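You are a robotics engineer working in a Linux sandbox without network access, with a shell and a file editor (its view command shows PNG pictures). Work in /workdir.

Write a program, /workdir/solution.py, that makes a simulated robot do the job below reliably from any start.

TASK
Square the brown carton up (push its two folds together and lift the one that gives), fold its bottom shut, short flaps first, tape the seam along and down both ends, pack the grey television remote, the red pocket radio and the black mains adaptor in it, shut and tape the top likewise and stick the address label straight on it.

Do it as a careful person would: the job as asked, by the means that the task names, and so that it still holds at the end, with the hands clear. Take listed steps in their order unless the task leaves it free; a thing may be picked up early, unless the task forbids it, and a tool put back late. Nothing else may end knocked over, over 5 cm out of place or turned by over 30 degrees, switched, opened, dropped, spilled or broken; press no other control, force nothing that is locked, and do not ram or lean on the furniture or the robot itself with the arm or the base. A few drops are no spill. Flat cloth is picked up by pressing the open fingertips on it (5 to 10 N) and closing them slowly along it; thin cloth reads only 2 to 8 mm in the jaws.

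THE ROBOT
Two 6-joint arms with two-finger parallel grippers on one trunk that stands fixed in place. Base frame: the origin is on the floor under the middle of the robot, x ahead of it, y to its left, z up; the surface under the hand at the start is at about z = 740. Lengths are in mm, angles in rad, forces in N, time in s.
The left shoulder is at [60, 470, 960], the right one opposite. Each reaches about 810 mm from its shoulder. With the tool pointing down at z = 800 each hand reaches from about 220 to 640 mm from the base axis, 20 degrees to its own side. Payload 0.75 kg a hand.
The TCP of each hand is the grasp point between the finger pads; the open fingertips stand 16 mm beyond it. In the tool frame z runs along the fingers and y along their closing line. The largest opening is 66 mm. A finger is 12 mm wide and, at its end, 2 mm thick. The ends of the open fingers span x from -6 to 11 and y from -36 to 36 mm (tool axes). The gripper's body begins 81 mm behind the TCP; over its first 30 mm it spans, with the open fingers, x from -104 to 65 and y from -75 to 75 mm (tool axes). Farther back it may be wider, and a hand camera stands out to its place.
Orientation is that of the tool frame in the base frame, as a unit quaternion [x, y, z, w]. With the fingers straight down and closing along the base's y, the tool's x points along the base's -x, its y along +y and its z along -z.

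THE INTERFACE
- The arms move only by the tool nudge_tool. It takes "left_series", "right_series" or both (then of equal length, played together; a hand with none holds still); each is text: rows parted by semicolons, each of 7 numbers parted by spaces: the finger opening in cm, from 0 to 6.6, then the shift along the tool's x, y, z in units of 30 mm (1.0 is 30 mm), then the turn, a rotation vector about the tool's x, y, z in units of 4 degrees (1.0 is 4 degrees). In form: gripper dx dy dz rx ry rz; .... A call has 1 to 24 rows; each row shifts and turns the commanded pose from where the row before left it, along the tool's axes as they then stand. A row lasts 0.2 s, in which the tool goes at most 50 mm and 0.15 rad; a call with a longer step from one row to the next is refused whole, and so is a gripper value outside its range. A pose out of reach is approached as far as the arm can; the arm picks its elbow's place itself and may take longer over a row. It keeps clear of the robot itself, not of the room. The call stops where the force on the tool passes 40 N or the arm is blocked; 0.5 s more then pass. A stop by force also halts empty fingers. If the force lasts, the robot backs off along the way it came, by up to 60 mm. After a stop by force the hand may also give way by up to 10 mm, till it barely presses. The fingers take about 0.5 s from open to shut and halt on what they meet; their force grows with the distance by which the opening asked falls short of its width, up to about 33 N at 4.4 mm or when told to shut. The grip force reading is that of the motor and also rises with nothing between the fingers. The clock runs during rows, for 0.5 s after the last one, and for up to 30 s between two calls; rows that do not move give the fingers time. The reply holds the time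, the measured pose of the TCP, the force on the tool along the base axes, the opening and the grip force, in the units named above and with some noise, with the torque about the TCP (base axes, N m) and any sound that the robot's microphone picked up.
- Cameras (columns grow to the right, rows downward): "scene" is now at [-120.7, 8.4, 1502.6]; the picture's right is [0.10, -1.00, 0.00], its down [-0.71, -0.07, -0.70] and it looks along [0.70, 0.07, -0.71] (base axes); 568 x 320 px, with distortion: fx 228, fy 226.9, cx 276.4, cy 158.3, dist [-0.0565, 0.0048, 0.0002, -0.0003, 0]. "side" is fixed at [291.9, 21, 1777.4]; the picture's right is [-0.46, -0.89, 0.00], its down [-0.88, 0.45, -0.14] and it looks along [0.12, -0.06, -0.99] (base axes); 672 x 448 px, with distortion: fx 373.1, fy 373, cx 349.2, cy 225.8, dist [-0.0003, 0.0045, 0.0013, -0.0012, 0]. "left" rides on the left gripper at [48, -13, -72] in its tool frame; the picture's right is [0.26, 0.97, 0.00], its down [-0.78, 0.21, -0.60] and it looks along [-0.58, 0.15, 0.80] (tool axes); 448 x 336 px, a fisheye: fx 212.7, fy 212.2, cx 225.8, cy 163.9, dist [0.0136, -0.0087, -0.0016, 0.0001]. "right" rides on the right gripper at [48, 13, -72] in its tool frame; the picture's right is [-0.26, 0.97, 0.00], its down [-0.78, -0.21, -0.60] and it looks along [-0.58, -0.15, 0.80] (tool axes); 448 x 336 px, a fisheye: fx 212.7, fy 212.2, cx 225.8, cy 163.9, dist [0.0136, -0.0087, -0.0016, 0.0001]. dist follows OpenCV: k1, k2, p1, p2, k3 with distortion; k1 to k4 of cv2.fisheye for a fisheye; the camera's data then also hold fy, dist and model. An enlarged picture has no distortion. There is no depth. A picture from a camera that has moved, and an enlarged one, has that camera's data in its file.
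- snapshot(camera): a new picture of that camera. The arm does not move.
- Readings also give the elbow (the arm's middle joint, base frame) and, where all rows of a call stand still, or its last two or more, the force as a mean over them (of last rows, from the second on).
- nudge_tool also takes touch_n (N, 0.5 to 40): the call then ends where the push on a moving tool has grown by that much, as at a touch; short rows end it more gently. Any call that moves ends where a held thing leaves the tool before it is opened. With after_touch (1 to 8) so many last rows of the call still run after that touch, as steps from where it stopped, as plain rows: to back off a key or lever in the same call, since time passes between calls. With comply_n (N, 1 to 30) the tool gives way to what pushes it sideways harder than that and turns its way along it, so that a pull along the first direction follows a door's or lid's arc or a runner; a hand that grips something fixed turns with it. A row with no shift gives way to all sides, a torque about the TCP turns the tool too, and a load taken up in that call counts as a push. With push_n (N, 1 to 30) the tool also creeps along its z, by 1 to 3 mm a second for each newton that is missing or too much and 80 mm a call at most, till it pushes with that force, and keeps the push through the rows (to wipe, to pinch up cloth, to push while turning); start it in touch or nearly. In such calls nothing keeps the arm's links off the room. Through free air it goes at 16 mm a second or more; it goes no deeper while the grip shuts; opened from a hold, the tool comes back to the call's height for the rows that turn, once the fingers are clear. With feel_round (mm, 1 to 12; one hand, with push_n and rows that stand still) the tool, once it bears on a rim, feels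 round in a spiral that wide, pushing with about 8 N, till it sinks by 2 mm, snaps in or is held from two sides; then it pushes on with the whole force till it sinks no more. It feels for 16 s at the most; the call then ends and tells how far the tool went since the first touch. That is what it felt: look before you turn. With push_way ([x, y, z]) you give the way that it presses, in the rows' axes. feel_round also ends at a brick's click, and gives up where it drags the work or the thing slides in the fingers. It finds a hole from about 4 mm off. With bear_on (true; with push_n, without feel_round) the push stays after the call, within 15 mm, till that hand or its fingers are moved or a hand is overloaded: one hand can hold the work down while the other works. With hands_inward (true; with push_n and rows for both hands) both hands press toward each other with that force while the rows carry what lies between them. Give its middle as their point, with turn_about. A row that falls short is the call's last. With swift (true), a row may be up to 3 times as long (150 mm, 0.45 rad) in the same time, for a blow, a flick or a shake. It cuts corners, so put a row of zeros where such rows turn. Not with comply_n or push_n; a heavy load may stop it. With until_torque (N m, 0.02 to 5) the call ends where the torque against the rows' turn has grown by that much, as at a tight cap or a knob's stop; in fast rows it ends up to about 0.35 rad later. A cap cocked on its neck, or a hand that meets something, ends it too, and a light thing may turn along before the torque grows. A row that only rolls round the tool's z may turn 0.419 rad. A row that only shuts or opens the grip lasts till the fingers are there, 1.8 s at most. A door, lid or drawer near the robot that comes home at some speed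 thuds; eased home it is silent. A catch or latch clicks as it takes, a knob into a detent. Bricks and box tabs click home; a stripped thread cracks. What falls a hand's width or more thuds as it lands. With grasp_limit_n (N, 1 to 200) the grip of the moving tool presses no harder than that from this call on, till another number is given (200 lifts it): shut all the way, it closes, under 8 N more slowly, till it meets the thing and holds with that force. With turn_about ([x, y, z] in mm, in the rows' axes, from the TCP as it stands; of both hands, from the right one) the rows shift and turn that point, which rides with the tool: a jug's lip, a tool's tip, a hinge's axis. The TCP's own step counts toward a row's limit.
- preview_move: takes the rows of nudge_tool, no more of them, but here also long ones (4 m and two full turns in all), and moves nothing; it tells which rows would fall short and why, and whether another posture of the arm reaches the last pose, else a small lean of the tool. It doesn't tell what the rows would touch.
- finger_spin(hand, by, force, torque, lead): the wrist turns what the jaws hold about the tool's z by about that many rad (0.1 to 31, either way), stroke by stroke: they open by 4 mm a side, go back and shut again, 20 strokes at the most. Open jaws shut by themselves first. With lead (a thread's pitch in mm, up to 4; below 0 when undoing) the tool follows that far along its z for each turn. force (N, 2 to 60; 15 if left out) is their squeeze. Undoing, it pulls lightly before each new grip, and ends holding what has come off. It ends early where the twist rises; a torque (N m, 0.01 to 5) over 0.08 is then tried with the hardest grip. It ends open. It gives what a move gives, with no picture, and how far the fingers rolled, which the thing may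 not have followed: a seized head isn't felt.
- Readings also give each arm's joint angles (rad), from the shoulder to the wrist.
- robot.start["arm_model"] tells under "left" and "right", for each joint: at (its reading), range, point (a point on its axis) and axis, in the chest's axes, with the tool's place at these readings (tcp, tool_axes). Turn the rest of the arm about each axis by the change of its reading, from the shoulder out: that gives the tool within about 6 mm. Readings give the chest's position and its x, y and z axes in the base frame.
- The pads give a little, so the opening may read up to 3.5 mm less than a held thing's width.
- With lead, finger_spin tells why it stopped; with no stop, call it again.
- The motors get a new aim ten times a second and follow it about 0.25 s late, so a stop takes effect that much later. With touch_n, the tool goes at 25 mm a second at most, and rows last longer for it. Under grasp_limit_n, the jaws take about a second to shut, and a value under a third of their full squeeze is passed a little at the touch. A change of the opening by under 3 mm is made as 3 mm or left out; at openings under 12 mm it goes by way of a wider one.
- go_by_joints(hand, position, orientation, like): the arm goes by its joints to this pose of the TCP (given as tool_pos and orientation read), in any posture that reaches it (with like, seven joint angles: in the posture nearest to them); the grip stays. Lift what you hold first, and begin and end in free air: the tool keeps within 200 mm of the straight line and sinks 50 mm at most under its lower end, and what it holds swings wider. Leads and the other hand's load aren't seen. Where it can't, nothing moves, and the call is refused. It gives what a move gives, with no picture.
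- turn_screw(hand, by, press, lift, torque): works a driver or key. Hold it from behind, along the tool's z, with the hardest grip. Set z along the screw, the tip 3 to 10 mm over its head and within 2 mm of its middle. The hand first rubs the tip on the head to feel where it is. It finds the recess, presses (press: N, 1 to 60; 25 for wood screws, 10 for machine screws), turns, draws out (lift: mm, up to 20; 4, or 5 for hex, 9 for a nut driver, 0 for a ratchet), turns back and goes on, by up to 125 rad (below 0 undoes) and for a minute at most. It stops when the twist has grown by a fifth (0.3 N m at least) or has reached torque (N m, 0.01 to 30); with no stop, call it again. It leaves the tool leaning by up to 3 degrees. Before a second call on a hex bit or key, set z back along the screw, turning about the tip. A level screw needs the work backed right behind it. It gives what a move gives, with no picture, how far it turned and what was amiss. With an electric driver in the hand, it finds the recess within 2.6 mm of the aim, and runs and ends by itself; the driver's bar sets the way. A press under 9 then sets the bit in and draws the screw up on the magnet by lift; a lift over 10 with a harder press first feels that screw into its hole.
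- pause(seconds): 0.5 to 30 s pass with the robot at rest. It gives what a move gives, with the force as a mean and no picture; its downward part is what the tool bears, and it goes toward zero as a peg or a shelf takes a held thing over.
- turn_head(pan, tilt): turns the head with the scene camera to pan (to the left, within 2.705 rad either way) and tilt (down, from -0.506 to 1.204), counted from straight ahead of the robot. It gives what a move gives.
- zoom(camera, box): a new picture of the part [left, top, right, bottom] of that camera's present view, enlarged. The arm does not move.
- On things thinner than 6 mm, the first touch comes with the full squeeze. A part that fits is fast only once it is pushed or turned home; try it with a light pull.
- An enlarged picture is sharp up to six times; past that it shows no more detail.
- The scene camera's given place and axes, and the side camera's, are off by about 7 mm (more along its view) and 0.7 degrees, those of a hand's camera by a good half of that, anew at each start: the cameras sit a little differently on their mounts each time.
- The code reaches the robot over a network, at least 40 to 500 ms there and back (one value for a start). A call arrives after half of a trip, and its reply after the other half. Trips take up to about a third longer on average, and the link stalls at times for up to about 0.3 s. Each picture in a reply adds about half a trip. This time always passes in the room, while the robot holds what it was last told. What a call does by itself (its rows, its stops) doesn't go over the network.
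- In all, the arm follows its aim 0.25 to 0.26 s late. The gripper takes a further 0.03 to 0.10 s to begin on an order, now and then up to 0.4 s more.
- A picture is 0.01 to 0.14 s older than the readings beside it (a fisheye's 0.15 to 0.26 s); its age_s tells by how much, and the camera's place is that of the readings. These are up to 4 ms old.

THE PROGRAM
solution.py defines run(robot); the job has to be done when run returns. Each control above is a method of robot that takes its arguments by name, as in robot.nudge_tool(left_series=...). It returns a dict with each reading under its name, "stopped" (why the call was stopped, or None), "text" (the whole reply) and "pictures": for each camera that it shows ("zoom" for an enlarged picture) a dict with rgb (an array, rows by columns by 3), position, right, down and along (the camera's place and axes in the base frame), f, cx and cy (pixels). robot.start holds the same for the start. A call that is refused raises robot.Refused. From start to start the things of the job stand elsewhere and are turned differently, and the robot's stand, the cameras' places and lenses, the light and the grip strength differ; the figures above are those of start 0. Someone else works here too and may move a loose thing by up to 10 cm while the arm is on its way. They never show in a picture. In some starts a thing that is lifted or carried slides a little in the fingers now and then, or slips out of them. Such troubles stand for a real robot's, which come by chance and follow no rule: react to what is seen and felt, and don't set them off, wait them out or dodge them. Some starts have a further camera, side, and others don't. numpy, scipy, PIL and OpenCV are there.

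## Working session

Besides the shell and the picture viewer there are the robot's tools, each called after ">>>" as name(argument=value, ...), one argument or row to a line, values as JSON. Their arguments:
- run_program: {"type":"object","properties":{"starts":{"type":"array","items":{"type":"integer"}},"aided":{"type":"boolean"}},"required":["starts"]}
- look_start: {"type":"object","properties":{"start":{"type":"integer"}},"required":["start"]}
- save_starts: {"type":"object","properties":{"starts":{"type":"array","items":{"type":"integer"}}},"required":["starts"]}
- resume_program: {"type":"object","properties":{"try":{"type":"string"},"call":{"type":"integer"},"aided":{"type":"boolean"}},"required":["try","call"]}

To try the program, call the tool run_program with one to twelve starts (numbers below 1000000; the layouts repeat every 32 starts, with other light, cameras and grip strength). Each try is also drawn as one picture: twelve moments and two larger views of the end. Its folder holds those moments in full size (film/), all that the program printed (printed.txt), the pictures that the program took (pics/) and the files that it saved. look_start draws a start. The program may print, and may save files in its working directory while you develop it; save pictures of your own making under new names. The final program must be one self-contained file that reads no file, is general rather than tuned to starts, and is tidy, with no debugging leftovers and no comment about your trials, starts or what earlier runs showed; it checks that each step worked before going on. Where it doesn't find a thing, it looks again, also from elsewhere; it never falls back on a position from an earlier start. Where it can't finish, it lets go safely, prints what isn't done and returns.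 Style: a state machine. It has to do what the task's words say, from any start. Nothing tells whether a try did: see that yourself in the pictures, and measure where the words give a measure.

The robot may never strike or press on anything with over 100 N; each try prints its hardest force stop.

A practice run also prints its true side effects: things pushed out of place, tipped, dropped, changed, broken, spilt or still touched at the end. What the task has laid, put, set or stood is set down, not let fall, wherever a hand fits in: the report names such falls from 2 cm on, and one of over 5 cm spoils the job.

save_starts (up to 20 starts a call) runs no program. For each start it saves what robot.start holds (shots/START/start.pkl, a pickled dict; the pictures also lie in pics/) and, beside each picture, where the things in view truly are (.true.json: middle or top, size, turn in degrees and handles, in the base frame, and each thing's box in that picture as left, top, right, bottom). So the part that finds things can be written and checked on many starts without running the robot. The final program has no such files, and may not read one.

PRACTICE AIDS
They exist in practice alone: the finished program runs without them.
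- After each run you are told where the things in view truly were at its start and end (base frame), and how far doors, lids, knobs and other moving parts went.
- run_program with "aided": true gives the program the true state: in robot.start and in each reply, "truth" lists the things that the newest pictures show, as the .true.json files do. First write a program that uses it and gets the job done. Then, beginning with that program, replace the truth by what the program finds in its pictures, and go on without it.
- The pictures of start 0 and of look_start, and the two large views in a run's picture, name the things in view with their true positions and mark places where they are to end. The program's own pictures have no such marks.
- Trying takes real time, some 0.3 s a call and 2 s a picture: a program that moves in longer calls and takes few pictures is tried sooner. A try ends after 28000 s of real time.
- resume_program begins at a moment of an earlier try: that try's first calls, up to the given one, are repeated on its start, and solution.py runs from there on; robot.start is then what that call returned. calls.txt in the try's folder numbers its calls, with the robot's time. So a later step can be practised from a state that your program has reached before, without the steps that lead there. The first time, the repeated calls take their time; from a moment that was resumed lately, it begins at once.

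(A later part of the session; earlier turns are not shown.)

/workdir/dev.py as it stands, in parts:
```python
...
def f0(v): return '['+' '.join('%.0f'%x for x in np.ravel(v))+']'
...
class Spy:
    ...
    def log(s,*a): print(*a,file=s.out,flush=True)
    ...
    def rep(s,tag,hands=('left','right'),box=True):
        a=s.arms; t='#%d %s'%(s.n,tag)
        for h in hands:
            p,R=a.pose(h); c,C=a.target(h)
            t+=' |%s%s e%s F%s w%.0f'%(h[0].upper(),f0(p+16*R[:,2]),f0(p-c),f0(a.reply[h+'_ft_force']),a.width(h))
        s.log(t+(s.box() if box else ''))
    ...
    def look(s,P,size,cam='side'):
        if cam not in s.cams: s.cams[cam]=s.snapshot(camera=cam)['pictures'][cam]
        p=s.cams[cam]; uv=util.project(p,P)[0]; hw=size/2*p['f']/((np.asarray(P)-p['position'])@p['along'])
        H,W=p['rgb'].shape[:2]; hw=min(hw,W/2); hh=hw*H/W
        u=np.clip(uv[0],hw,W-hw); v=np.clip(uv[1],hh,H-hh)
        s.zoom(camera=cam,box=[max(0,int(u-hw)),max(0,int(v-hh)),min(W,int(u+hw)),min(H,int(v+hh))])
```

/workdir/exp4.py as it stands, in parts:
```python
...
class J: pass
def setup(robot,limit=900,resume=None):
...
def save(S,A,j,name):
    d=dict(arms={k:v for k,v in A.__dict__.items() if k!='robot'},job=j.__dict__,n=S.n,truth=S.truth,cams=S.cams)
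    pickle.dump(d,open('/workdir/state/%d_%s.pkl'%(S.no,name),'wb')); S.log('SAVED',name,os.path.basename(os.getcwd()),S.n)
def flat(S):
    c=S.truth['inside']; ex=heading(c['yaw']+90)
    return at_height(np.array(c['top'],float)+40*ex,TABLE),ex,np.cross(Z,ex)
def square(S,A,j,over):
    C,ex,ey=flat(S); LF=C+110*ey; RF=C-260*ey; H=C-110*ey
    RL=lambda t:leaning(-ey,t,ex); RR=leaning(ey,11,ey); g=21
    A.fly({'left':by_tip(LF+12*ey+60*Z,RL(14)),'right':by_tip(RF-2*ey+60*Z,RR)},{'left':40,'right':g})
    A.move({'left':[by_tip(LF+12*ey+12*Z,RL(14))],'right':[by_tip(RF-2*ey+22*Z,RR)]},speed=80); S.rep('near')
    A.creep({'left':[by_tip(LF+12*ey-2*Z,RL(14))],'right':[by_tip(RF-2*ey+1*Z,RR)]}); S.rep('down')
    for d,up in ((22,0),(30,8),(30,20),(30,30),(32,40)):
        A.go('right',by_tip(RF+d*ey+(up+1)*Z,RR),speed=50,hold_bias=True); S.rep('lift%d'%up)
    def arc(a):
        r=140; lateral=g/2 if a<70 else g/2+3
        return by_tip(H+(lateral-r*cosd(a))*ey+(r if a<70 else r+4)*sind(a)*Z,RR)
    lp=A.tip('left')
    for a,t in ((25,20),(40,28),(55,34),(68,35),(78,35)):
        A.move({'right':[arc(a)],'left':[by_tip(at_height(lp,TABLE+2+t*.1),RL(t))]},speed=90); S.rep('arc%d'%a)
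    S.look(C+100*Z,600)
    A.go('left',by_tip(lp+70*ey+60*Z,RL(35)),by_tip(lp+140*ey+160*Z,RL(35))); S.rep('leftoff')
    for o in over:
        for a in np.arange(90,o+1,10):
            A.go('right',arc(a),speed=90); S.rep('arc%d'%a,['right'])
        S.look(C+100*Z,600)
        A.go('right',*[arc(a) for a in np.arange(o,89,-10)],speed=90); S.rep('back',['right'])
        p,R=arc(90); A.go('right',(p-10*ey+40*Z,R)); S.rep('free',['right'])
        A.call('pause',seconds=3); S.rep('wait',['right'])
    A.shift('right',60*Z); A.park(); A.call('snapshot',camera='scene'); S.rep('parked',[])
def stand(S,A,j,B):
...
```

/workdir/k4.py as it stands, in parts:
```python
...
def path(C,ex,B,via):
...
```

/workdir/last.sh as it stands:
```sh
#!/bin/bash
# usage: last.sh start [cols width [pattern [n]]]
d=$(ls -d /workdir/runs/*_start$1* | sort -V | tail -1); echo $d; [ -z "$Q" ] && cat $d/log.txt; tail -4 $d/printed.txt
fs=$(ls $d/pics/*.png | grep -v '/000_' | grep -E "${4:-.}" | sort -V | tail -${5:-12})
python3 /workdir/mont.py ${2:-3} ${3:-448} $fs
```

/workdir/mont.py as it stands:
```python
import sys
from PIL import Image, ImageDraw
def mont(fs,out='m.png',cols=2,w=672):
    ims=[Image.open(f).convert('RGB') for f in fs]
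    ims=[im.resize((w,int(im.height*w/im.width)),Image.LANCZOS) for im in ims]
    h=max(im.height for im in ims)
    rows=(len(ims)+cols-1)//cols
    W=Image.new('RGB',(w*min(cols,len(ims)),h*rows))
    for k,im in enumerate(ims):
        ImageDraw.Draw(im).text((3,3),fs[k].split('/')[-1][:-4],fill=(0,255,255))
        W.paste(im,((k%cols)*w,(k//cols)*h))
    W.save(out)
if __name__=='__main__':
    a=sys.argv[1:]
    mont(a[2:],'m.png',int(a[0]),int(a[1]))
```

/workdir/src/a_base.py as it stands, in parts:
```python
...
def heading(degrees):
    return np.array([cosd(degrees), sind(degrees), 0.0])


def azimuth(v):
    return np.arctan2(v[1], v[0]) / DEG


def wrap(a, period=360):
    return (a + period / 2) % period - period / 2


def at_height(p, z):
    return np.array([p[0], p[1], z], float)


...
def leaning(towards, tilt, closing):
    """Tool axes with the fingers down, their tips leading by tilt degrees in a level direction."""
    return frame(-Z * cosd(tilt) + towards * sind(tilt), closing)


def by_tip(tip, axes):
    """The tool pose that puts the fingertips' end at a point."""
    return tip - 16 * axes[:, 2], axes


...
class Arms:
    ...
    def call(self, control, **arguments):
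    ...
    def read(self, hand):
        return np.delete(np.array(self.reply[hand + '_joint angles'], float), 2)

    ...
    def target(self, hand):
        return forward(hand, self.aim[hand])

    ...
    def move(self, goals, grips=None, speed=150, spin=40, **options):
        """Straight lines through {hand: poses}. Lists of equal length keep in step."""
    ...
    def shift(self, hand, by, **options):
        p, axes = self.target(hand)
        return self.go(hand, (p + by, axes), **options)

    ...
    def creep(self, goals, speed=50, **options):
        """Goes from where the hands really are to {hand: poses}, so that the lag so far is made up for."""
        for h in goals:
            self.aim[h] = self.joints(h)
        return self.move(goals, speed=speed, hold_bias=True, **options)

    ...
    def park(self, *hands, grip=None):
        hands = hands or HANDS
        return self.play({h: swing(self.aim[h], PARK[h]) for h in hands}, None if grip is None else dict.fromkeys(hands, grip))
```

View /workdir/m.png

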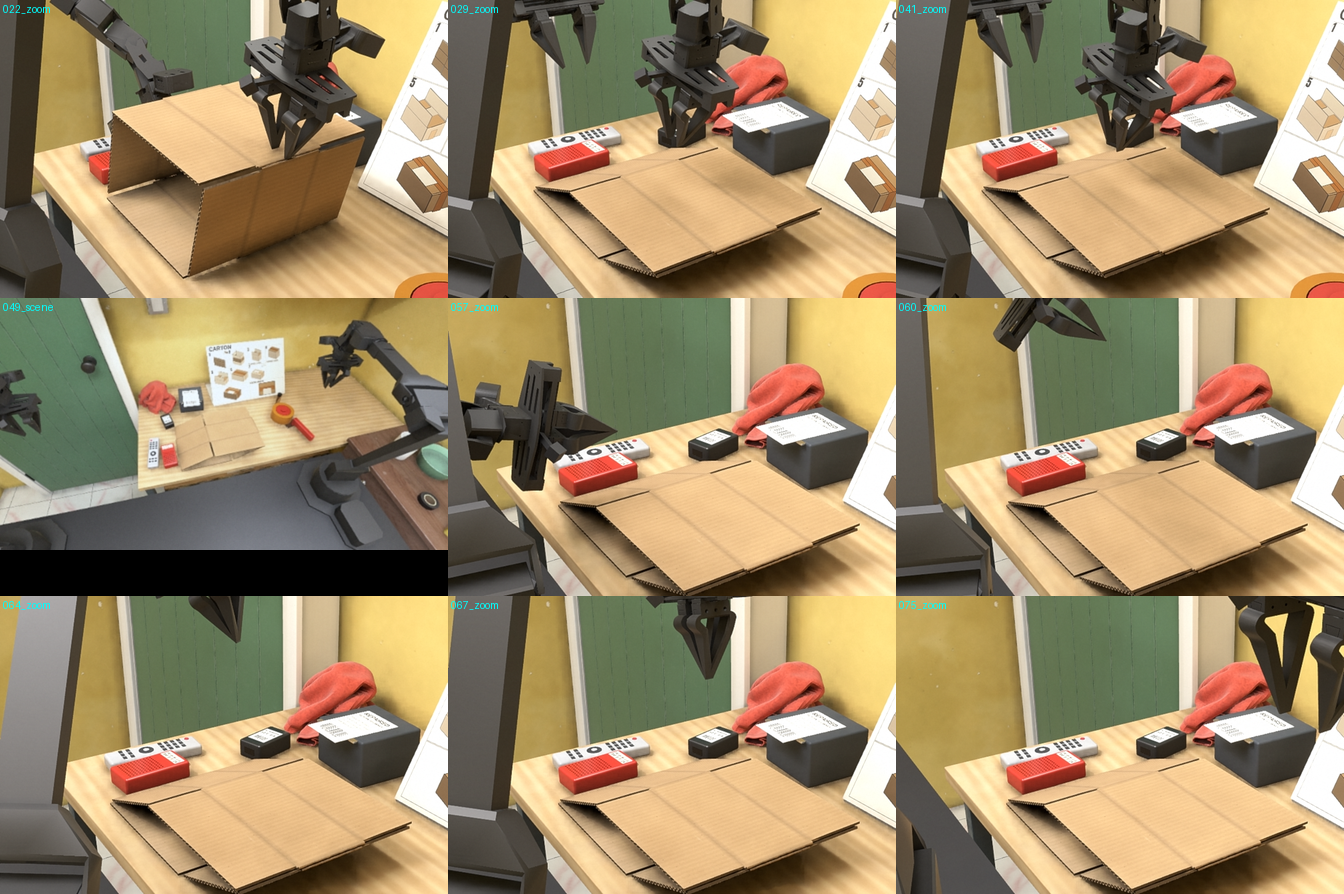

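```bash
cd /workdir && python3 - <<'E'
s=open('exp4.py').read()
a=s.index("    for a,t in ((25,20)"); b=s.index("    A.shift('right',60*Z); A.park()")
s=s[:a]+'''    for a,t,up in ((25,20,0),(40,28,1),(55,34,3),(68,38,8),(78,42,16),(88,46,24),(96,48,28)):
        A.move({'right':[arc(a)],'left':[by_tip(at_height(lp,TABLE+2+up)-up*.15*ey,RL(t))]},speed=90); S.rep('arc%d'%a)
    S.look(C+100*Z,600)
    p,R=A.target('right'); A.go('right',(p-5*Z,R)); S.rep('press')
    A.go('left',by_tip(lp+70*ey+80*Z,RL(48)),by_tip(lp+140*ey+180*Z,RL(35))); S.rep('leftoff')
    for o in over:
        for a in np.arange(100,o+1,10):
            A.go('right',arc(a),speed=90); S.rep('arc%d'%a,['right'])
        S.look(C+100*Z,600)
        for a in np.arange(o-10,79,-10):
            p,R=arc(a); A.go('right',(p+8*Z,R),speed=90); S.rep('back%d'%a,['right'])
        p,R=arc(80); A.go('right',(p-10*ey+50*Z,R)); S.rep('free',['right'])
        A.call('pause',seconds=3); S.rep('wait',['right'])
'''+s[b:]
s=s.replace("RL=lambda t:leaning(-ey,t,ex)","RL=lambda t:leaning(-ey,t,-ex)").replace("(r if a<70 else r+4)","(r if a<70 else r+1)")
open('exp4.py','w').write(s)
E
cat > solution.py <<'E'
import sys; sys.path.insert(0,'/workdir')
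from exp4 import *
def run(robot):
    S,A,j=setup(robot,500)
    try:
        square(S,A,j,{22:(130,),13:(150,)}[S.no]); save(S,A,j,'sq')
    except Exception: S.log(traceback.format_exc()[-600:])
E
```

```text
(no output)
```

>>> run_program(
  starts=[22,13],
  aided=true,
)

```text
start 22: the program ran to its end; ended at 57 s after 38 calls; force stops 0; side effects: none; picture: runs/015_start22/film.png
truly, at the start (base frame, mm): brown carton middle [422.0, -155.0, 742.0], turned -87.0 degrees; grey television remote middle [403.0, 121.0, 750.0], turned -95.0 degrees; brown carton inside top [382.0, -157.0, 818.0], turned -87.0 degrees; red pocket radio middle [371.0, 48.0, 754.0], turned -89.0 degrees; black mains adaptor middle [567.0, 48.0, 755.0], turned -75.0 degrees; address label middle [642.0, -84.0, 815.0], turned -94.0 degrees; brown carton back bottom flap middle [345.0, -308.0, 751.0], turned to 0.0 degrees (shut 90.0, open 0.0); brown carton front bottom flap middle [338.0, -159.0, 742.0], turned to 0.0 degrees (shut 90.0, open 0.0); brown carton back wall middle [429.0, -304.0, 751.0], turned to 178.0 degrees (shut 90.0, open 0.0); brown carton left bottom flap middle [340.0, -123.0, 748.0], turned to 0.0 degrees (shut 90.0, open 0.0); brown carton right bottom flap middle [351.0, -343.0, 744.0], turned to -0.0 degrees (shut 90.0, open 0.0); brown carton left wall middle [420.0, -120.0, 748.0], turned to 2.0 degrees (shut 90.0, open 0.0); brown carton right wall middle [430.0, -340.0, 744.0], turned to 2.0 degrees (shut 90.0, open 0.0); brown carton back top flap middle [513.0, -300.0, 751.0], turned to 0.0 degrees (shut 90.0, open 0.0); brown carton front top flap middle [505.0, -151.0, 742.0], turned to 0.0 degrees (shut 90.0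, open 0.0); brown carton left top flap middle [500.0, -116.0, 748.0], turned to 0.0 degrees (shut 90.0, open 0.0)
truly, at the end (base frame, mm): brown carton middle [420.0, -178.0, 742.0], turned -87.0 degrees; grey television remote middle [400.0, 127.0, 750.0], turned -95.0 degrees; brown carton inside top [380.0, -180.0, 818.0], turned -87.0 degrees; red pocket radio middle [371.0, 48.0, 754.0], turned -89.0 degrees; black mains adaptor middle [567.0, 48.0, 755.0], turned -75.0 degrees; address label middle [642.0, -84.0, 815.0], turned -94.0 degrees; red tape gun middle [444.0, -528.0, 769.0], turned 12.0 degrees; brown carton right bottom flap middle [346.0, -307.0, 817.0], turned to 0.1 degrees (shut 90.0, open 0.0); brown carton right wall middle [426.0, -303.0, 817.0], turned to 79.7 degrees (shut 90.0, open 0.0); brown carton back bottom flap middle [338.0, -209.0, 893.0], turned to 0.0 degrees (shut 90.0, open 0.0); brown carton back wall middle [421.0, -205.0, 893.0], turned to 100.3 degrees (shut 90.0, open 0.0); brown carton right top flap middle [506.0, -299.0, 817.0], turned to 0.0 degrees (shut 90.0, open 0.0); brown carton back top flap middle [505.0, -201.0, 893.0], turned to 0.0 degrees (shut 90.0, open 0.0); mug middle [120.0, -860.0, 847.0], turned 110.0 degrees
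truly, parts that move: brown carton back bottom flap turns from 90 (shut) to 0 (open) degrees: 0 at the start, 0 to 0 on the way, 0 at the end; brown carton front bottom flap turns from 90 (shut) to 0 (open) degrees: 0 at the start, 0 to 0.3 on the way, 0.3 at the end; brown carton back wall turns from 90 (shut) to 0 (open) degrees: 178 at the start, 45.9 to 178 on the way, 100.3 at the end; brown carton left bottom flap turns from 90 (shut) to 0 (open) degrees: 0 at the start, 0 to 0 on the way, 0 at the end; brown carton right bottom flap turns from 90 (shut) to 0 (open) degrees: -0 at the start, -0 to 0.1 on the way, 0.1 at the end; brown carton left wall turns from 90 (shut) to 0 (open) degrees: 2 at the start, 2 to 134.1 on the way, 79.7 at the end; brown carton right wall turns from 90 (shut) to 0 (open) degrees: 2 at the start, 2 to 134.1 on the way, 79.7 at the end; brown carton back top flap turns from 90 (shut) to 0 (open) degrees: 0 at the start, 0 to 0 on the way, 0 at the end

start 13: the program ran to its end; ended at 55 s after 42 calls; force stops 1, the hardest at 40 N; side effects: none; picture: runs/015_start13/film.png
truly, at the start (base frame, mm): brown carton middle [383.0, -131.0, 742.0], turned -88.0 degrees; grey television remote middle [367.0, 111.0, 750.0], turned -88.0 degrees; brown carton inside top [343.0, -132.0, 818.0], turned -88.0 degrees; red pocket radio middle [323.0, 44.0, 754.0], turned 89.0 degrees; black mains adaptor middle [545.0, 80.0, 755.0], turned -90.0 degrees; address label middle [629.0, -100.0, 815.0], turned -90.0 degrees; brown carton back wall middle [388.0, -280.0, 751.0], turned to 178.0 degrees (shut 90.0, open 0.0); brown carton back bottom flap middle [304.0, -283.0, 751.0], turned to 0.0 degrees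 (shut 90.0, open 0.0); brown carton front bottom flap middle [299.0, -133.0, 742.0], turned to 0.0 degrees (shut 90.0, open 0.0); brown carton left wall middle [381.0, -96.0, 748.0], turned to 2.0 degrees (shut 90.0, open 0.0); brown carton back top flap middle [471.0, -278.0, 751.0], turned to 0.0 degrees (shut 90.0, open 0.0); brown carton right bottom flap middle [309.0, -318.0, 744.0], turned to -0.0 degrees (shut 90.0, open 0.0); brown carton left bottom flap middle [302.0, -98.0, 748.0], turned to 0.0 degrees (shut 90.0, open 0.0); brown carton front top flap middle [466.0, -128.0, 742.0], turned to 0.0 degrees (shut 90.0, open 0.0); brown carton left top flap middle [461.0, -93.0, 748.0], turned to 0.0 degrees (shut 90.0, open 0.0); label feeder middle [655.0, -100.0, 777.0], turned -90.0 degrees
truly, at the end (base frame, mm): brown carton middle [378.0, -203.0, 742.0], turned -87.0 degrees; grey television remote middle [367.0, 111.0, 750.0], turned -88.0 degrees; brown carton inside top [338.0, -206.0, 818.0], turned -87.0 degrees; red pocket radio middle [319.0, 57.0, 754.0], turned 92.0 degrees; black mains adaptor middle [545.0, 80.0, 755.0], turned -90.0 degrees; address label middle [629.0, -100.0, 815.0], turned -90.0 degrees; brown carton right bottom flap middle [304.0, -321.0, 818.0], turned to 0.1 degrees (shut 90.0, open 0.0); red tape gun middle [455.0, -510.0, 769.0], turned 10.0 degrees; brown carton right wall middle [384.0, -316.0, 819.0], turned to 89.0 degrees (shut 90.0, open 0.0); brown carton right top flap middle [464.0, -312.0, 818.0], turned to 0.1 degrees (shut 90.0, open 0.0); brown carton back bottom flap middle [294.0, -211.0, 895.0], turned to 0.0 degrees (shut 90.0, open 0.0); brown carton back wall middle [378.0, -206.0, 895.0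], turned to 91.0 degrees (shut 90.0, open 0.0); brown carton back top flap middle [461.0, -201.0, 895.0], turned to 0.0 degrees (shut 90.0, open 0.0)
truly, parts that move: brown carton back wall turns from 90 (shut) to 0 (open) degrees: 178 at the start, 45 to 178 on the way, 91 at the end; brown carton back bottom flap turns from 90 (shut) to 0 (open) degrees: 0 at the start, 0 to 0 on the way, 0 at the end; brown carton front bottom flap turns from 90 (shut) to 0 (open) degrees: 0 at the start, 0 to 0.6 on the way, 0.6 at the end; brown carton left wall turns from 90 (shut) to 0 (open) degrees: 2 at the start, 2 to 135 on the way, 89 at the end; brown carton back top flap turns from 90 (shut) to 0 (open) degrees: 0 at the start, 0 to 0 on the way, 0 at the end; brown carton right bottom flap turns from 90 (shut) to 0 (open) degrees: -0 at the start, -0 to 0.1 on the way, 0.1 at the end; brown carton left bottom flap turns from 90 (shut) to 0 (open) degrees: 0 at the start, 0 to 0 on the way, -0 at the end; brown carton front top flap turns from 90 (shut) to 0 (open) degrees: 0 at the start, 0 to 1.8 on the way, 1.2 at the end
```

```bash
cd /workdir && tail -n +8 runs/015_start13/log.txt; ./last.sh 22 3 448 . 3 | tail -n +9
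```

```text
#14 arc25 |L[380 -10 742] e[1 0 -0] F[8 -7 7] w40 |R[389 -370 791] e[-2 -13 -8] F[-2 -14 -6] w23 || C[385 -123 746] y-90 t2 sq19
#15 arc40 |L[381 -10 745] e[2 0 2] F[8 -2 8] w40 |R[391 -354 826] e[1 -16 -4] F[-5 -18 0] w23 || C[386 -123 748] y-89 t3 sq35
#16 arc55 |L[382 -11 748] e[3 -0 3] F[8 -2 6] w40 |R[394 -326 859] e[4 -15 4] F[-9 -20 11] w23 || C[387 -122 750] y-89 t4 sq52
#17 arc68 |L[382 -11 749] e[2 1 -1] F[10 -5 2] w40 |R[395 -294 882] e[7 -11 12] F[-10 -17 17] w23 || C[387 -122 751] y-89 t5 sq68
#18 arc78 |L[381 -13 753] e[2 -0 -5] F[10 -8 -4] w40 |R[395 -261 894] e[7 -5 16] F[-10 -12 13] w23 || C[388 -122 753] y-89 t6 sq82
#19 arc88 |L[379 -12 754] e[-0 2 -12] F[11 -12 -9] w40 |R[394 -231 898] e[7 1 17] F[-6 -8 11] w23 || C[387 -121 753] y-88 t6 sq94
#20 arc96 |L[377 -12 756] e[-2 2 -14] F[9 -10 -10] w40 |R[392 -212 898] e[6 -0 18] F[-4 -6 13] w23 || C[385 -121 754] y-88 t6 sq101
#22 press |L[377 -12 755] e[-3 2 -14] F[9 -10 -11] w40 |R[393 -208 897] e[6 4 22] F[-4 -5 19] w23 || C[385 -121 753] y-88 t6 sq103
#23 leftoff |L[371 130 910] e[-3 1 -11] F[-2 -1 -9] w40 |R[392 -207 895] e[6 5 20] F[-2 -3 18] w20 || C[385 -121 742] y-88 t0 sq97
#24 arc100 |R[392 -200 895] e[6 2 16] F[-5 -6 12] w20 || C[385 -121 742] y-88 t0 sq100
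#25 arc110 |R[390 -175 889] e[5 3 16] F[-3 -3 12] w20 || C[384 -121 742] y-88 t0 sq110
#26 arc120 |R[384 -155 870] e[-0 2 8] F[-9 -8 4] w21 || C[378 -136 742] y-87 t0 sq125
#27 arc130 |R[383 -135 855] e[-1 2 7] F[-10 -9 4] w21 || C[378 -136 742] y-87 t0 sq135
#28 arc140 |R[390 -120 854] e[6 -1 24] F[-12 -18 20] w22 || C[384 -122 742] y-87 t0 sq135
     #29 STOP stopped in row 2 (right hand): the force on the tool passed its limit at 40 N (the reading
#29 arc150 |R[395 -108 854] e[0 0 0] F[2 3 1] w21 || C[389 -109 742] y-87 t0 sq135
#31 back140 |R[391 -112 854] e[8 7 15] F[11 11 11] w20 || C[385 -112 742] y-86 t0 sq135
#32 back130 |R[384 -133 854] e[1 4 -2] F[12 12 -0] w21 || C[376 -133 742] y-85 t1 sq135
#33 back120 |R[384 -156 862] e[0 1 -8] F[12 11 -4] w21 || C[375 -152 744] y-85 t2 sq131 ft2
#34 back110 |R[384 -178 874] e[-0 1 -7] F[13 11 -2] w21 || C[374 -168 748] y-85 t3 sq127 ft2
#35 back100 |R[385 -202 880] e[0 1 -7] F[12 10 -3] w21 || C[375 -187 749] y-84 t3 sq124 ft2
#36 back90 |R[386 -225 883] e[0 2 -6] F[12 9 -0] w21 || C[376 -207 749] y-85 t4 sq122 ft2
#37 back80 |R[388 -250 885] e[1 1 -2] F[14 9 2] w21 || C[380 -204 742] y-86 t0 sq113
#38 free |R[385 -264 919] e[-2 -3 -10] F[-2 -0 -10] w21 || C[378 -203 742] y-87 t0 sq93
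#39 wait |R[386 -264 921] e[-2 -3 -8] F[0 2 -7] w21 || C[378 -203 742] y-87 t0 sq89
#42 parked || C[378 -203 742] y-87 t0 sq89
SAVED sq 015_start13 42
#14 arc25 |L[418 -32 741] e[0 0 -1] F[12 -10 6] w39 |R[430 -393 787] e[-3 -12 -12] F[-1 -8 -9] w23 || C[422 -150 746] y-89 t2 sq18
#15 arc40 |L[419 -31 742] e[1 1 -1] F[10 -7 4] w40 |R[432 -376 822] e[-1 -14 -8] F[-2 -12 -5] w23 || C[422 -149 747] y-88 t3 sq33
#16 arc55 |L[420 -30 742] e[2 2 -3] F[11 -7 2] w40 |R[434 -351 851] e[3 -17 -3] F[-3 -14 3] w23 || C[424 -147 747] y-88 t3 sq48
#17 arc68 |L[419 -30 741] e[2 3 -9] F[12 -8 -3] w40 |R[434 -321 874] e[4 -14 5] F[-7 -14 10] w23 || C[424 -146 747] y-88 t3 sq62
#18 arc78 |L[418 -30 743] e[0 4 -14] F[16 -13 -9] w40 |R[433 -288 889] e[4 -7 11] F[-8 -10 10] w23 || C[424 -145 748] y-87 t3 sq76
#19 arc88 |L[419 -32 754] e[1 4 -12] F[11 -8 -4] w40 |R[432 -260 896] e[4 -4 15] F[-7 -8 12] w23 || C[424 -146 754] y-88 t6 sq90
#20 arc96 |L[420 -33 759] e[2 3 -10] F[11 -8 -2] w40 |R[431 -236 897] e[4 1 17] F[-8 -7 13] w23 || C[424 -147 757] y-88 t8 sq101
#22 press |L[419 -33 760] e[2 3 -10] F[12 -9 -5] w40 |R[431 -232 897] e[4 4 22] F[-2 -2 19] w23 || C[424 -147 757] y-88 t8 sq102
#23 leftoff |L[405 108 907] e[-5 -0 -15] F[-3 1 -9] w40 |R[431 -232 895] e[4 4 20] F[-4 -3 17] w20 || C[424 -145 742] y-88 t0 sq95
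#24 arc100 |R[430 -225 894] e[4 2 15] F[-10 -6 10] w20 || C[424 -145 742] y-88 t0 sq98
#25 arc110 |R[429 -201 890] e[4 2 17] F[-6 -3 14] w20 || C[424 -146 742] y-88 t0 sq107
#26 arc120 |R[424 -181 872] e[1 1 9] F[-8 -4 6] w20 || C[420 -164 742] y-87 t0 sq123
#27 arc130 |R[420 -161 855] e[-3 -0 7] F[-11 -7 4] w20 || C[420 -166 742] y-87 t0 sq134
#29 back120 |R[424 -178 860] e[1 3 -11] F[13 11 -3] w21 || C[420 -178 742] y-87 t0 sq131
#30 back110 |R[425 -198 874] e[1 5 -7] F[13 10 -0] w20 || C[420 -178 742] y-87 t0 sq122
#31 back100 |R[426 -222 885] e[1 5 -2] F[12 9 3] w20 || C[420 -178 742] y-87 t0 sq112
#32 back90 |R[428 -245 892] e[1 6 3] F[10 8 6] w20 || C[421 -178 742] y-87 t0 sq103
#33 back80 |R[429 -271 895] e[1 5 8] F[9 6 14] w20 || C[421 -178 742] y-87 t0 sq93
#34 free |R[426 -285 915] e[-3 0 -13] F[-2 0 -9] w21 || C[420 -178 742] y-87 t0 sq82
#35 wait |R[426 -286 918] e[-2 -0 -11] F[1 2 -8] w21 || C[420 -178 742] y-87 t0 sq80
#38 parked || C[420 -178 742] y-87 t0 sq80
SAVED sq 015_start22 38
```

```bash
cd /workdir && tail -3 runs/015_start13/calls.txt; cat > solution.py <<'E'
import sys; sys.path.insert(0,'/workdir')
from exp4 import *
def run(robot):
    S,A,j=setup(robot,500,'sq')
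    try:
        C,ex,ey=flat(S)
        stand(S,A,j,(C[0],-150)); save(S,A,j,'stood')
    except Exception: S.log(traceback.format_exc()[-600:])
E
```

```text
40 49.4 s nudge_tool
41 54.3 s nudge_tool
42 54.4 s snapshot
```

>>> resume_program(
  try="015_start13",
  call=42,
  aided=true,
)

```text
start 13: the program ran to its end; ended at 83 s after 21 calls; force stops 1, the hardest at 40 N; side effects: none; picture: runs/016_start13/film.png
truly, at the start (base frame, mm): brown carton middle [383.0, -131.0, 742.0], turned -88.0 degrees; grey television remote middle [367.0, 111.0, 750.0], turned -88.0 degrees; brown carton inside top [343.0, -132.0, 818.0], turned -88.0 degrees; red pocket radio middle [323.0, 44.0, 754.0], turned 89.0 degrees; black mains adaptor middle [545.0, 80.0, 755.0], turned -90.0 degrees; address label middle [629.0, -100.0, 815.0], turned -90.0 degrees; brown carton back wall middle [388.0, -280.0, 751.0], turned to 178.0 degrees (shut 90.0, open 0.0); brown carton back bottom flap middle [304.0, -283.0, 751.0], turned to 0.0 degrees (shut 90.0, open 0.0); brown carton front bottom flap middle [299.0, -133.0, 742.0], turned to 0.0 degrees (shut 90.0, open 0.0); brown carton left wall middle [381.0, -96.0, 748.0], turned to 2.0 degrees (shut 90.0, open 0.0); brown carton back top flap middle [471.0, -278.0, 751.0], turned to 0.0 degrees (shut 90.0, open 0.0); brown carton right bottom flap middle [309.0, -318.0, 744.0], turned to -0.0 degrees (shut 90.0, open 0.0); brown carton left bottom flap middle [302.0, -98.0, 748.0], turned to 0.0 degrees (shut 90.0, open 0.0); brown carton front top flap middle [466.0, -128.0, 742.0], turned to 0.0 degrees (shut 90.0, open 0.0); brown carton left top flap middle [461.0, -93.0, 748.0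], turned to 0.0 degrees (shut 90.0, open 0.0); label feeder middle [655.0, -100.0, 777.0], turned -90.0 degrees
truly, at the end (base frame, mm): brown carton middle [376.0, -59.0, 861.0], turned -179.0 degrees; grey television remote middle [367.0, 111.0, 750.0], turned -88.0 degrees; brown carton inside top [377.0, -135.0, 901.0], turned -179.0 degrees; red pocket radio middle [319.0, 57.0, 754.0], turned 92.0 degrees; black mains adaptor middle [545.0, 80.0, 755.0], turned -90.0 degrees; address label middle [629.0, -100.0, 815.0], turned -90.0 degrees; red tape gun middle [455.0, -510.0, 769.0], turned 10.0 degrees; brown carton back bottom flap middle [373.0, -211.0, 945.0], turned to 1.3 degrees (shut 90.0, open 0.0); brown carton back wall middle [373.0, -212.0, 861.0], turned to 92.2 degrees (shut 90.0, open 0.0); brown carton right bottom flap middle [262.0, -137.0, 941.0], turned to 0.1 degrees (shut 90.0, open 0.0); brown carton back top flap middle [373.0, -212.0, 778.0], turned to 0.3 degrees (shut 90.0, open 0.0); brown carton left bottom flap middle [486.0, -134.0, 941.0], turned to -0.0 degrees (shut 90.0, open 0.0)
truly, parts that move: brown carton back wall turns from 90 (shut) to 0 (open) degrees: 178 at the start, 45 to 178 on the way, 92.2 at the end; brown carton back bottom flap turns from 90 (shut) to 0 (open) degrees: 0 at the start, -7.7 to 3.2 on the way, 1.3 at the end; brown carton front bottom flap turns from 90 (shut) to 0 (open) degrees: 0 at the start, 0 to 0.6 on the way, 0.6 at the end; brown carton left wall turns from 90 (shut) to 0 (open) degrees: 2 at the start, 2 to 135 on the way, 87.8 at the end; brown carton back top flap turns from 90 (shut) to 0 (open) degrees: 0 at the start, 0 to 0.3 on the way, 0.3 at the end; brown carton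 right bottom flap turns from 90 (shut) to 0 (open) degrees: -0 at the start, -0 to 0.1 on the way, 0.1 at the end; brown carton left bottom flap turns from 90 (shut) to 0 (open) degrees: 0 at the start, 0 to 0 on the way, -0 at the end; brown carton front top flap turns from 90 (shut) to 0 (open) degrees: 0 at the start, 0 to 1.8 on the way, 1.2 at the end
```

```bash
cd /workdir && ./last.sh 13 3 448 . 6
```

```text
/workdir/runs/016_start13
[1.71 -0.12 2.41 -1.32 1.46 0.72]
#46 in |R[300 -213 889] e[-3 -5 -2] F[-2 -7 2] w50 || C[378 -203 742] y-87 t0 sq89
#47 pinch |R[303 -208 900] e[-0 -1 8] F[-1 -4 13] w3 || C[378 -203 742] y-87 t0 sq90 bb-7
#49 tip15 |R[348 -211 947] e[-1 -5 -5] F[-2 -1 -8] w3 || C[373 -203 773] y-86 t17 sq88 bb-8
#50 tip30 |R[377 -156 987] e[-3 -4 2] F[-5 -13 -3] w2 || C[342 -142 817] y-99 t38 sq88
#52 tip45 |R[398 -107 1002] e[-4 -2 1] F[-9 -17 -5] w2 || C[339 -62 844] y-123 t50 sq88
#53 tip58 |R[394 -100 1003] e[-2 -2 1] F[-14 -23 -9] w2 || C[339 -11 860] y-146 t61 sq88
#55 tip68 |R[394 -139 982] e[-1 2 -11] F[17 22 5] w2 || C[361 -18 856] y-165 t70 sq88
#56 tip76 |R[380 -175 972] e[2 0 -10] F[14 15 4] w2 || C[376 -37 860] y-178 t76 sq87
#58 83 |R[380 -204 948] e[2 -2 -4] F[12 12 3] w2 || C[377 -51 862] y-179 t86 sq89 bb3
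#59 90 |R[376 -226 938] e[-2 2 3] F[12 10 7] w2 || C[376 -64 866] y-179 t92 sq88
[0.65 0.19 1.70 -0.00 1.26 0.65]
#61 stood |R[376 -229 1012] e[-2 -2 -13] F[-2 0 -8] w40 || C[376 -59 861] y-179 t90 sq88
#63 parked || C[376 -59 861] y-179 t90 sq88
{'brown carton': {'name': 'brown carton', 'centre': [376.0, -59.0, 861.0], 'size': [220.0, 91.0, 4.0], 'yaw': -179.0, 'tilt': 90, 'foot_top_z': [816.0, 907.0], 't': 82.9}, 'inside': {'name': 'brown carton inside', 'top': [377.0, -135.0, 901.0], 'size': [208.0, 138.0], 'yaw': -179.0, 't': 82.9}, 'front bottom flap': {'name': 'brown carton front bottom flap', 'centre': [376.0, -59.0, 945.0], 'handles': [[411.0, -59.0, 975.0]], 'moves': 'turns', 'axis': [1.0, 0.02, 0.0], 'pivot': [376.0, -59.0, 907.0], 'now': 0.6, 'shut_open': [90.0, 0.0], 't': 80.0}, 'left wall': {'name': 'brown carton left wall', 'centre': [486.0, -134.0, 861.0], 'moves': 'turns', 'axis': [0.0, 0.0, 1.0], 'pivot': [483.0, -209.0, 861.0], 'now': 87.8, 'shut_open': [90.0, 0.0], 't': 80.0}}
SAVED stood 016_start13 63
```

View /workdir/m.png

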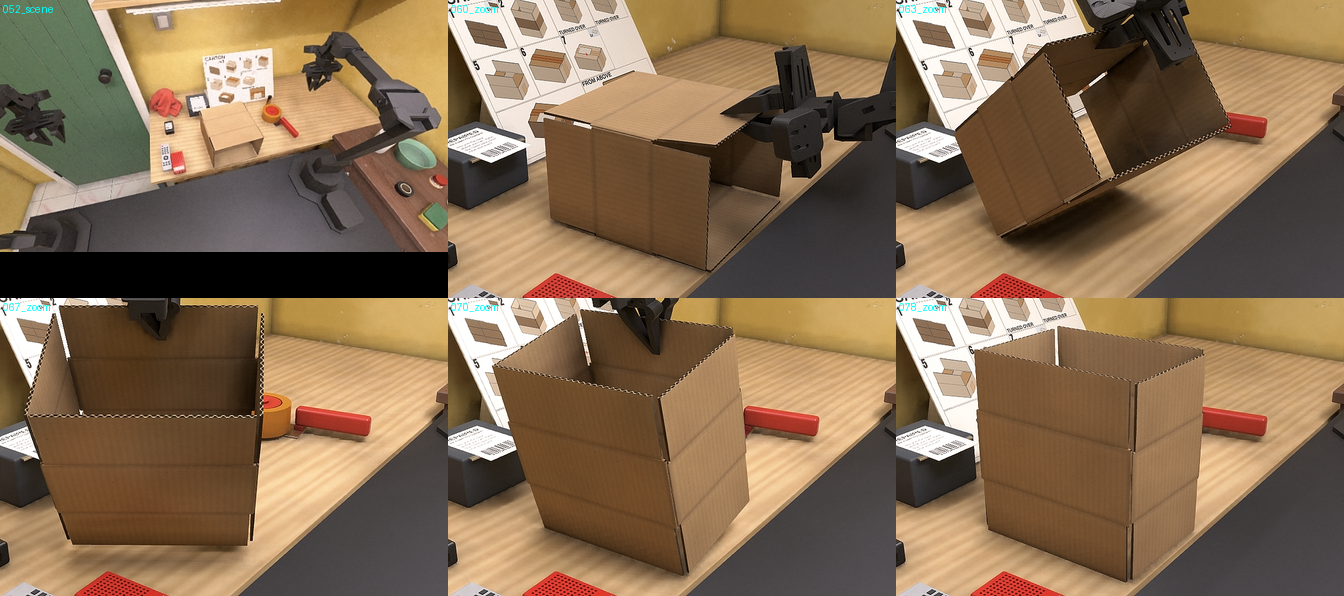

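```bash
cd /workdir && cat > exp5.py <<'E'
from exp4 import *
def boxframe(S):
    c=S.truth['inside']; u=heading(wrap(c['yaw'],180)); return at_height(c['top'],TABLE),u,np.cross(Z,u)
def where(S):
    B,u,v=boxframe(S); return ' B%s y%.0f'%(f0(B[:2]),azimuth(u))
def trial(S,A,side,mode,top=903):
    B,u,v=boxframe(S); out=side*u; Hn=B+110*out; Hn[2]=top
    P=lambda i,z:Hn-i*out+z*Z
    def step(tag,tip,R,**k):
        A.creep({'right':[by_tip(tip,R)]},**k); S.rep(tag,['right']); S.log('        rel',f0([(Hn-A.tip('right'))@out,A.tip('right')[2]-top]),where(S))
    if mode=='flat':
        R=leaning(v,10,v)
        A.fly({'right':by_tip(P(-22,110),R)},{'right':0}); step('at',P(-22,62),R)
        for i in (0,15,30): step('push%d'%i,P(i,62),R)
        step('back',P(-10,62),R); step('up',P(-10,110),R)
    if mode=='edge':
        R=leaning(v,10,v)
        A.fly({'right':by_tip(P(-2,110),R)},{'right':30}); step('at',P(-2,85),R); step('at',P(-2,85),R)
        A.go('right',by_tip(P(-2,70),R),speed=50,hold_bias=True); S.rep('press',['right'])
        for i,z in ((12,66),(25,58),(35,45),(45,25),(48,0),(40,-25),(34,-36)):
            A.go('right',by_tip(P(i,z),R),speed=60,hold_bias=True); S.rep('go%d,%d'%(i,z),['right']); S.log('        rel',f0([(Hn-A.tip('right'))@out,A.tip('right')[2]-top]),where(S))
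        S.look(Hn,400)
        A.call('pause',seconds=5); step('up',P(34,30),R); step('up',P(34,110),R); A.call('pause',seconds=5); S.rep('rest',[])
    if mode=='diag':
        R=leaning(v,10,v)
        A.fly({'right':by_tip(P(-22,110),R)},{'right':0}); step('at',P(-16,76),R)
        for i,z in ((0,68),(12,58),(22,47),(32,35),(42,20),(46,0),(40,-25),(34,-36)): step('go%d,%d'%(i,z),P(i,z),R)
        S.look(Hn,400)
        A.call('pause',seconds=5); step('up',P(34,30),R); step('up',P(34,110),R); A.call('pause',seconds=5); S.rep('rest',[])
E
cat > solution.py <<'E'
import sys; sys.path.insert(0,'/workdir')
from exp5 import *
def run(robot):
    S,A,j=setup(robot,500,'stood')
    try:
        trial(S,A,-1,'flat'); trial(S,A,-1,'diag'); trial(S,A,1,'edge')
        A.park('right'); S.look((380,-130,900),500); save(S,A,j,'short')
    except Exception: S.log(traceback.format_exc()[-600:])
E
```

```text
(no output)
```

>>> resume_program(
  try="016_start13",
  call=63,
  aided=true,
)

```text
start 13: the program ran to its end; ended at 158 s after 40 calls; force stops 2, the hardest at 48 N; side effects: none; picture: runs/017_start13/film.png
truly, at the start (base frame, mm): brown carton middle [383.0, -131.0, 742.0], turned -88.0 degrees; grey television remote middle [367.0, 111.0, 750.0], turned -88.0 degrees; brown carton inside top [343.0, -132.0, 818.0], turned -88.0 degrees; red pocket radio middle [323.0, 44.0, 754.0], turned 89.0 degrees; black mains adaptor middle [545.0, 80.0, 755.0], turned -90.0 degrees; address label middle [629.0, -100.0, 815.0], turned -90.0 degrees; brown carton back wall middle [388.0, -280.0, 751.0], turned to 178.0 degrees (shut 90.0, open 0.0); brown carton back bottom flap middle [304.0, -283.0, 751.0], turned to 0.0 degrees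 (shut 90.0, open 0.0); brown carton front bottom flap middle [299.0, -133.0, 742.0], turned to 0.0 degrees (shut 90.0, open 0.0); brown carton left wall middle [381.0, -96.0, 748.0], turned to 2.0 degrees (shut 90.0, open 0.0); brown carton back top flap middle [471.0, -278.0, 751.0], turned to 0.0 degrees (shut 90.0, open 0.0); brown carton right bottom flap middle [309.0, -318.0, 744.0], turned to -0.0 degrees (shut 90.0, open 0.0); brown carton left bottom flap middle [302.0, -98.0, 748.0], turned to 0.0 degrees (shut 90.0, open 0.0); brown carton front top flap middle [466.0, -128.0, 742.0], turned to 0.0 degrees (shut 90.0, open 0.0); brown carton left top flap middle [461.0, -93.0, 748.0], turned to 0.0 degrees (shut 90.0, open 0.0); label feeder middle [655.0, -100.0, 777.0], turned -90.0 degrees
truly, at the end (base frame, mm): brown carton middle [434.0, -71.0, 861.0], turned 176.0 degrees; grey television remote middle [367.0, 111.0, 750.0], turned -88.0 degrees; brown carton inside top [430.0, -148.0, 901.0], turned 176.0 degrees; red pocket radio middle [319.0, 57.0, 754.0], turned 92.0 degrees; black mains adaptor middle [545.0, 80.0, 755.0], turned -90.0 degrees; address label middle [629.0, -100.0, 815.0], turned -90.0 degrees; red tape gun middle [455.0, -510.0, 769.0], turned 10.0 degrees; brown carton back bottom flap middle [418.0, -225.0, 945.0], turned to -1.5 degrees (shut 90.0, open 0.0); brown carton back wall middle [418.0, -224.0, 861.0], turned to 92.6 degrees (shut 90.0, open 0.0); brown carton right bottom flap middle [343.0, -143.0, 929.0], turned to 48.0 degrees (shut 90.0, open 0.0); brown carton back top flap middle [418.0, -223.0, 778.0], turned to 1.4 degrees (shut 90.0, open 0.0); brown carton left bottom flap middle [503.0, -151.0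, 918.0], turned to 67.4 degrees (shut 90.0, open 0.0); brown carton right wall middle [315.0, -140.0, 861.0], turned to 87.4 degrees (shut 90.0, open 0.0)
truly, parts that move: brown carton back wall turns from 90 (shut) to 0 (open) degrees: 178 at the start, 89.6 to 178 on the way, 92.6 at the end; brown carton back bottom flap turns from 90 (shut) to 0 (open) degrees: 0 at the start, -7.7 to 3.2 on the way, -1.5 at the end; brown carton front bottom flap turns from 90 (shut) to 0 (open) degrees: 0 at the start, 0 to 0.6 on the way, 0 at the end; brown carton left wall turns from 90 (shut) to 0 (open) degrees: 2 at the start, 2 to 90.4 on the way, 87.4 at the end; brown carton back top flap turns from 90 (shut) to 0 (open) degrees: 0 at the start, -1.1 to 3.8 on the way, 1.4 at the end; brown carton right bottom flap turns from 90 (shut) to 0 (open) degrees: -0 at the start, -0 to 87.7 on the way, 48 at the end; brown carton left bottom flap turns from 90 (shut) to 0 (open) degrees: 0 at the start, -0.2 to 115.1 on the way, 67.4 at the end; brown carton front top flap turns from 90 (shut) to 0 (open) degrees: 0 at the start, -1 to 1.7 on the way, -0.2 at the end
```

```bash
cd /workdir && ./last.sh 13 3 448 . 3
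```

```text
/workdir/runs/017_start13
#65 at |R[246 -132 969] e[1 5 4] F[1 0 6] w0 || C[376 -59 861] y-179 t90 sq88
        rel [-21 66]  B[377 -135] y1
#66 push0 |R[263 -138 962] e[-4 -1 -3] F[-10 -10 -2] w0 || C[383 -60 861] y-179 t90 sq85 rb6
        rel [-4 59]  B[384 -136] y1
#67 push15 |R[281 -135 963] e[-1 2 -2] F[-10 -11 -5] w0 || C[405 -57 861] y-179 t90 sq85 rb2
        rel [14 60]  B[406 -134] y1
#68 push30 |R[298 -137 966] e[1 -1 1] F[-10 -10 -4] w0 || C[420 -58 861] y-178 t90 sq85 rb2
        rel [31 63]  B[422 -134] y2
#69 back |R[262 -137 958] e[5 1 -7] F[10 13 3] w0 || C[420 -58 861] y-178 t90 sq85
        rel [-5 55]  B[423 -134] y2
#70 up |R[255 -139 1007] e[-2 -2 -6] F[0 -1 -8] w0 || C[420 -58 861] y-178 t90 sq85
        rel [-12 104]  B[423 -134] y2
#72 at |R[302 -134 985] e[4 4 6] F[1 3 7] w0 || C[420 -58 861] y-178 t90 sq85
        rel [-11 82]  B[423 -134] y2
#73 go0,68 |R[313 -136 980] e[-1 1 9] F[-1 2 16] w0 || C[420 -58 861] y-178 t90 sq85 rb8
        rel [-0 77]  B[422 -134] y2
#74 go12,58 |R[326 -138 957] e[1 -0 -4] F[0 1 7] w0 || C[397 -58 878] y-179 t89 sq86 bb-2 rb53
        rel [13 54]  B[391 -135] y1
#75 go22,47 |R[333 -140 946] e[-2 -2 -4] F[-8 -7 2] w0 || C[394 -62 880] y-180 t89 sq87 bt2 rb66
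        rel [20 43]  B[386 -138] y0
#76 go32,35 |R[347 -139 936] e[2 -2 -2] F[-8 -9 2] w0 || C[400 -62 876] y180 t90 sq87 bt2 rb73
        rel [34 33]  B[394 -138] y0
#77 go42,20 |R[354 -135 921] e[-1 2 -2] F[-8 -9 2] w0 || C[397 -58 861] y179 t90 sq87 ft2 rb78
        rel [41 18]  B[395 -135] y-1
#78 go46,0 |R[360 -132 910] e[1 4 7] F[2 4 15] w0 || C[398 -57 861] y179 t90 sq89 ft2 rb88
        rel [47 7]  B[396 -134] y-1
     #79 STOP stopped in row 4 (right hand): the force on the tool passed its limit at 44 N (the reading
#79 go40,-25 |R[363 -133 912] e[0 0 0] F[-5 -5 -2] w0 || C[401 -57 861] y179 t90 sq88 rb86
        rel [50 9]  B[399 -133] y-1
     #80 STOP stopped in row 5 (right hand): the force on the tool passed its limit at 48 N (the reading
#80 go34,-36 |R[364 -130 914] e[0 0 0] F[-3 -2 -0] w0 || C[402 -54 861] y179 t90 sq88 bb-2 rb85
        rel [51 11]  B[400 -131] y-1
#83 up |R[347 -139 924] e[0 -2 -9] F[0 -2 -7] w0 || C[389 -61 861] y180 t90 sq87 rb77
        rel [34 21]  B[388 -138] y0
#84 up |R[346 -136 1009] e[-1 1 -4] F[-0 -2 -9] w0 || C[390 -61 861] y180 t90 sq87 rb48
        rel [33 106]  B[389 -137] y0
#85 rest || C[390 -61 861] y180 t90 sq87 rb48
#87 at |R[503 -134 983] e[2 3 -5] F[22 15 13] w30 || C[391 -61 862] y180 t90 sq87 rb48
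        rel [-4 80]  B[390 -137] y0
#88 at |R[500 -136 983] e[-1 1 -5] F[25 17 12] w30 || C[390 -63 861] y180 t90 sq87 rb48
        rel [-1 80]  B[389 -139] y0
#89 press |R[501 -137 983] e[-0 -0 10] F[19 14 17] w30 || C[390 -63 862] y180 t90 sq87 bt2 rb48
#90 go12,66 |R[489 -138 982] e[2 -1 13] F[18 12 18] w29 || C[390 -64 861] y180 t90 sq87 bt3 lb9 rb48
        rel [10 79]  B[390 -141] y0
#91 go25,58 |R[475 -137 978] e[0 0 17] F[14 11 19] w30 || C[390 -64 861] y180 t90 sq87 bt3 lb20 rb48
        rel [24 75]  B[390 -141] y0
#92 go35,45 |R[464 -137 956] e[-1 -0 8] F[10 9 9] w30 || C[407 -66 874] y180 t90 sq87 bt4 lb57 rb48
        rel [35 53]  B[411 -143] y0
#93 go45,25 |R[455 -139 926] e[1 -2 -2] F[16 12 5] w30 || C[423 -68 861] y177 t90 sq87 bt2 lb77 rb48
        rel [44 23]  B[419 -145] y-3
#94 go48,0 |R[452 -140 907] e[1 -4 4] F[8 7 6] w30 || C[423 -69 861] y177 t90 sq88 bt2 lb91 rb48
        rel [47 4]  B[418 -146] y-3
#95 go40,-25 |R[461 -139 891] e[2 -2 13] F[0 1 8] w30 || C[430 -68 861] y177 t90 sq87 bb-3 lb104 rb48
        rel [38 -12]  B[426 -144] y-3
#96 go34,-36 |R[465 -139 879] e[-0 -2 12] F[-3 -0 7] w30 || C[431 -68 861] y177 t90 sq87 bb-3 lb114 rb48
        rel [34 -24]  B[426 -145] y-3
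#99 up |R[461 -142 910] e[-3 -5 -23] F[-3 -3 -6] w30 || C[434 -71 861] y176 t90 sq87 lb89 rb48
        rel [38 7]  B[430 -148] y-4
#100 up |R[466 -139 1016] e[1 -1 3] F[-8 -6 -8] w30 || C[434 -71 861] y176 t90 sq87 lb67 rb48
        rel [33 113]  B[430 -148] y-4
#101 rest || C[434 -71 861] y176 t90 sq87 lb67 rb48
SAVED short 017_start13 103
```

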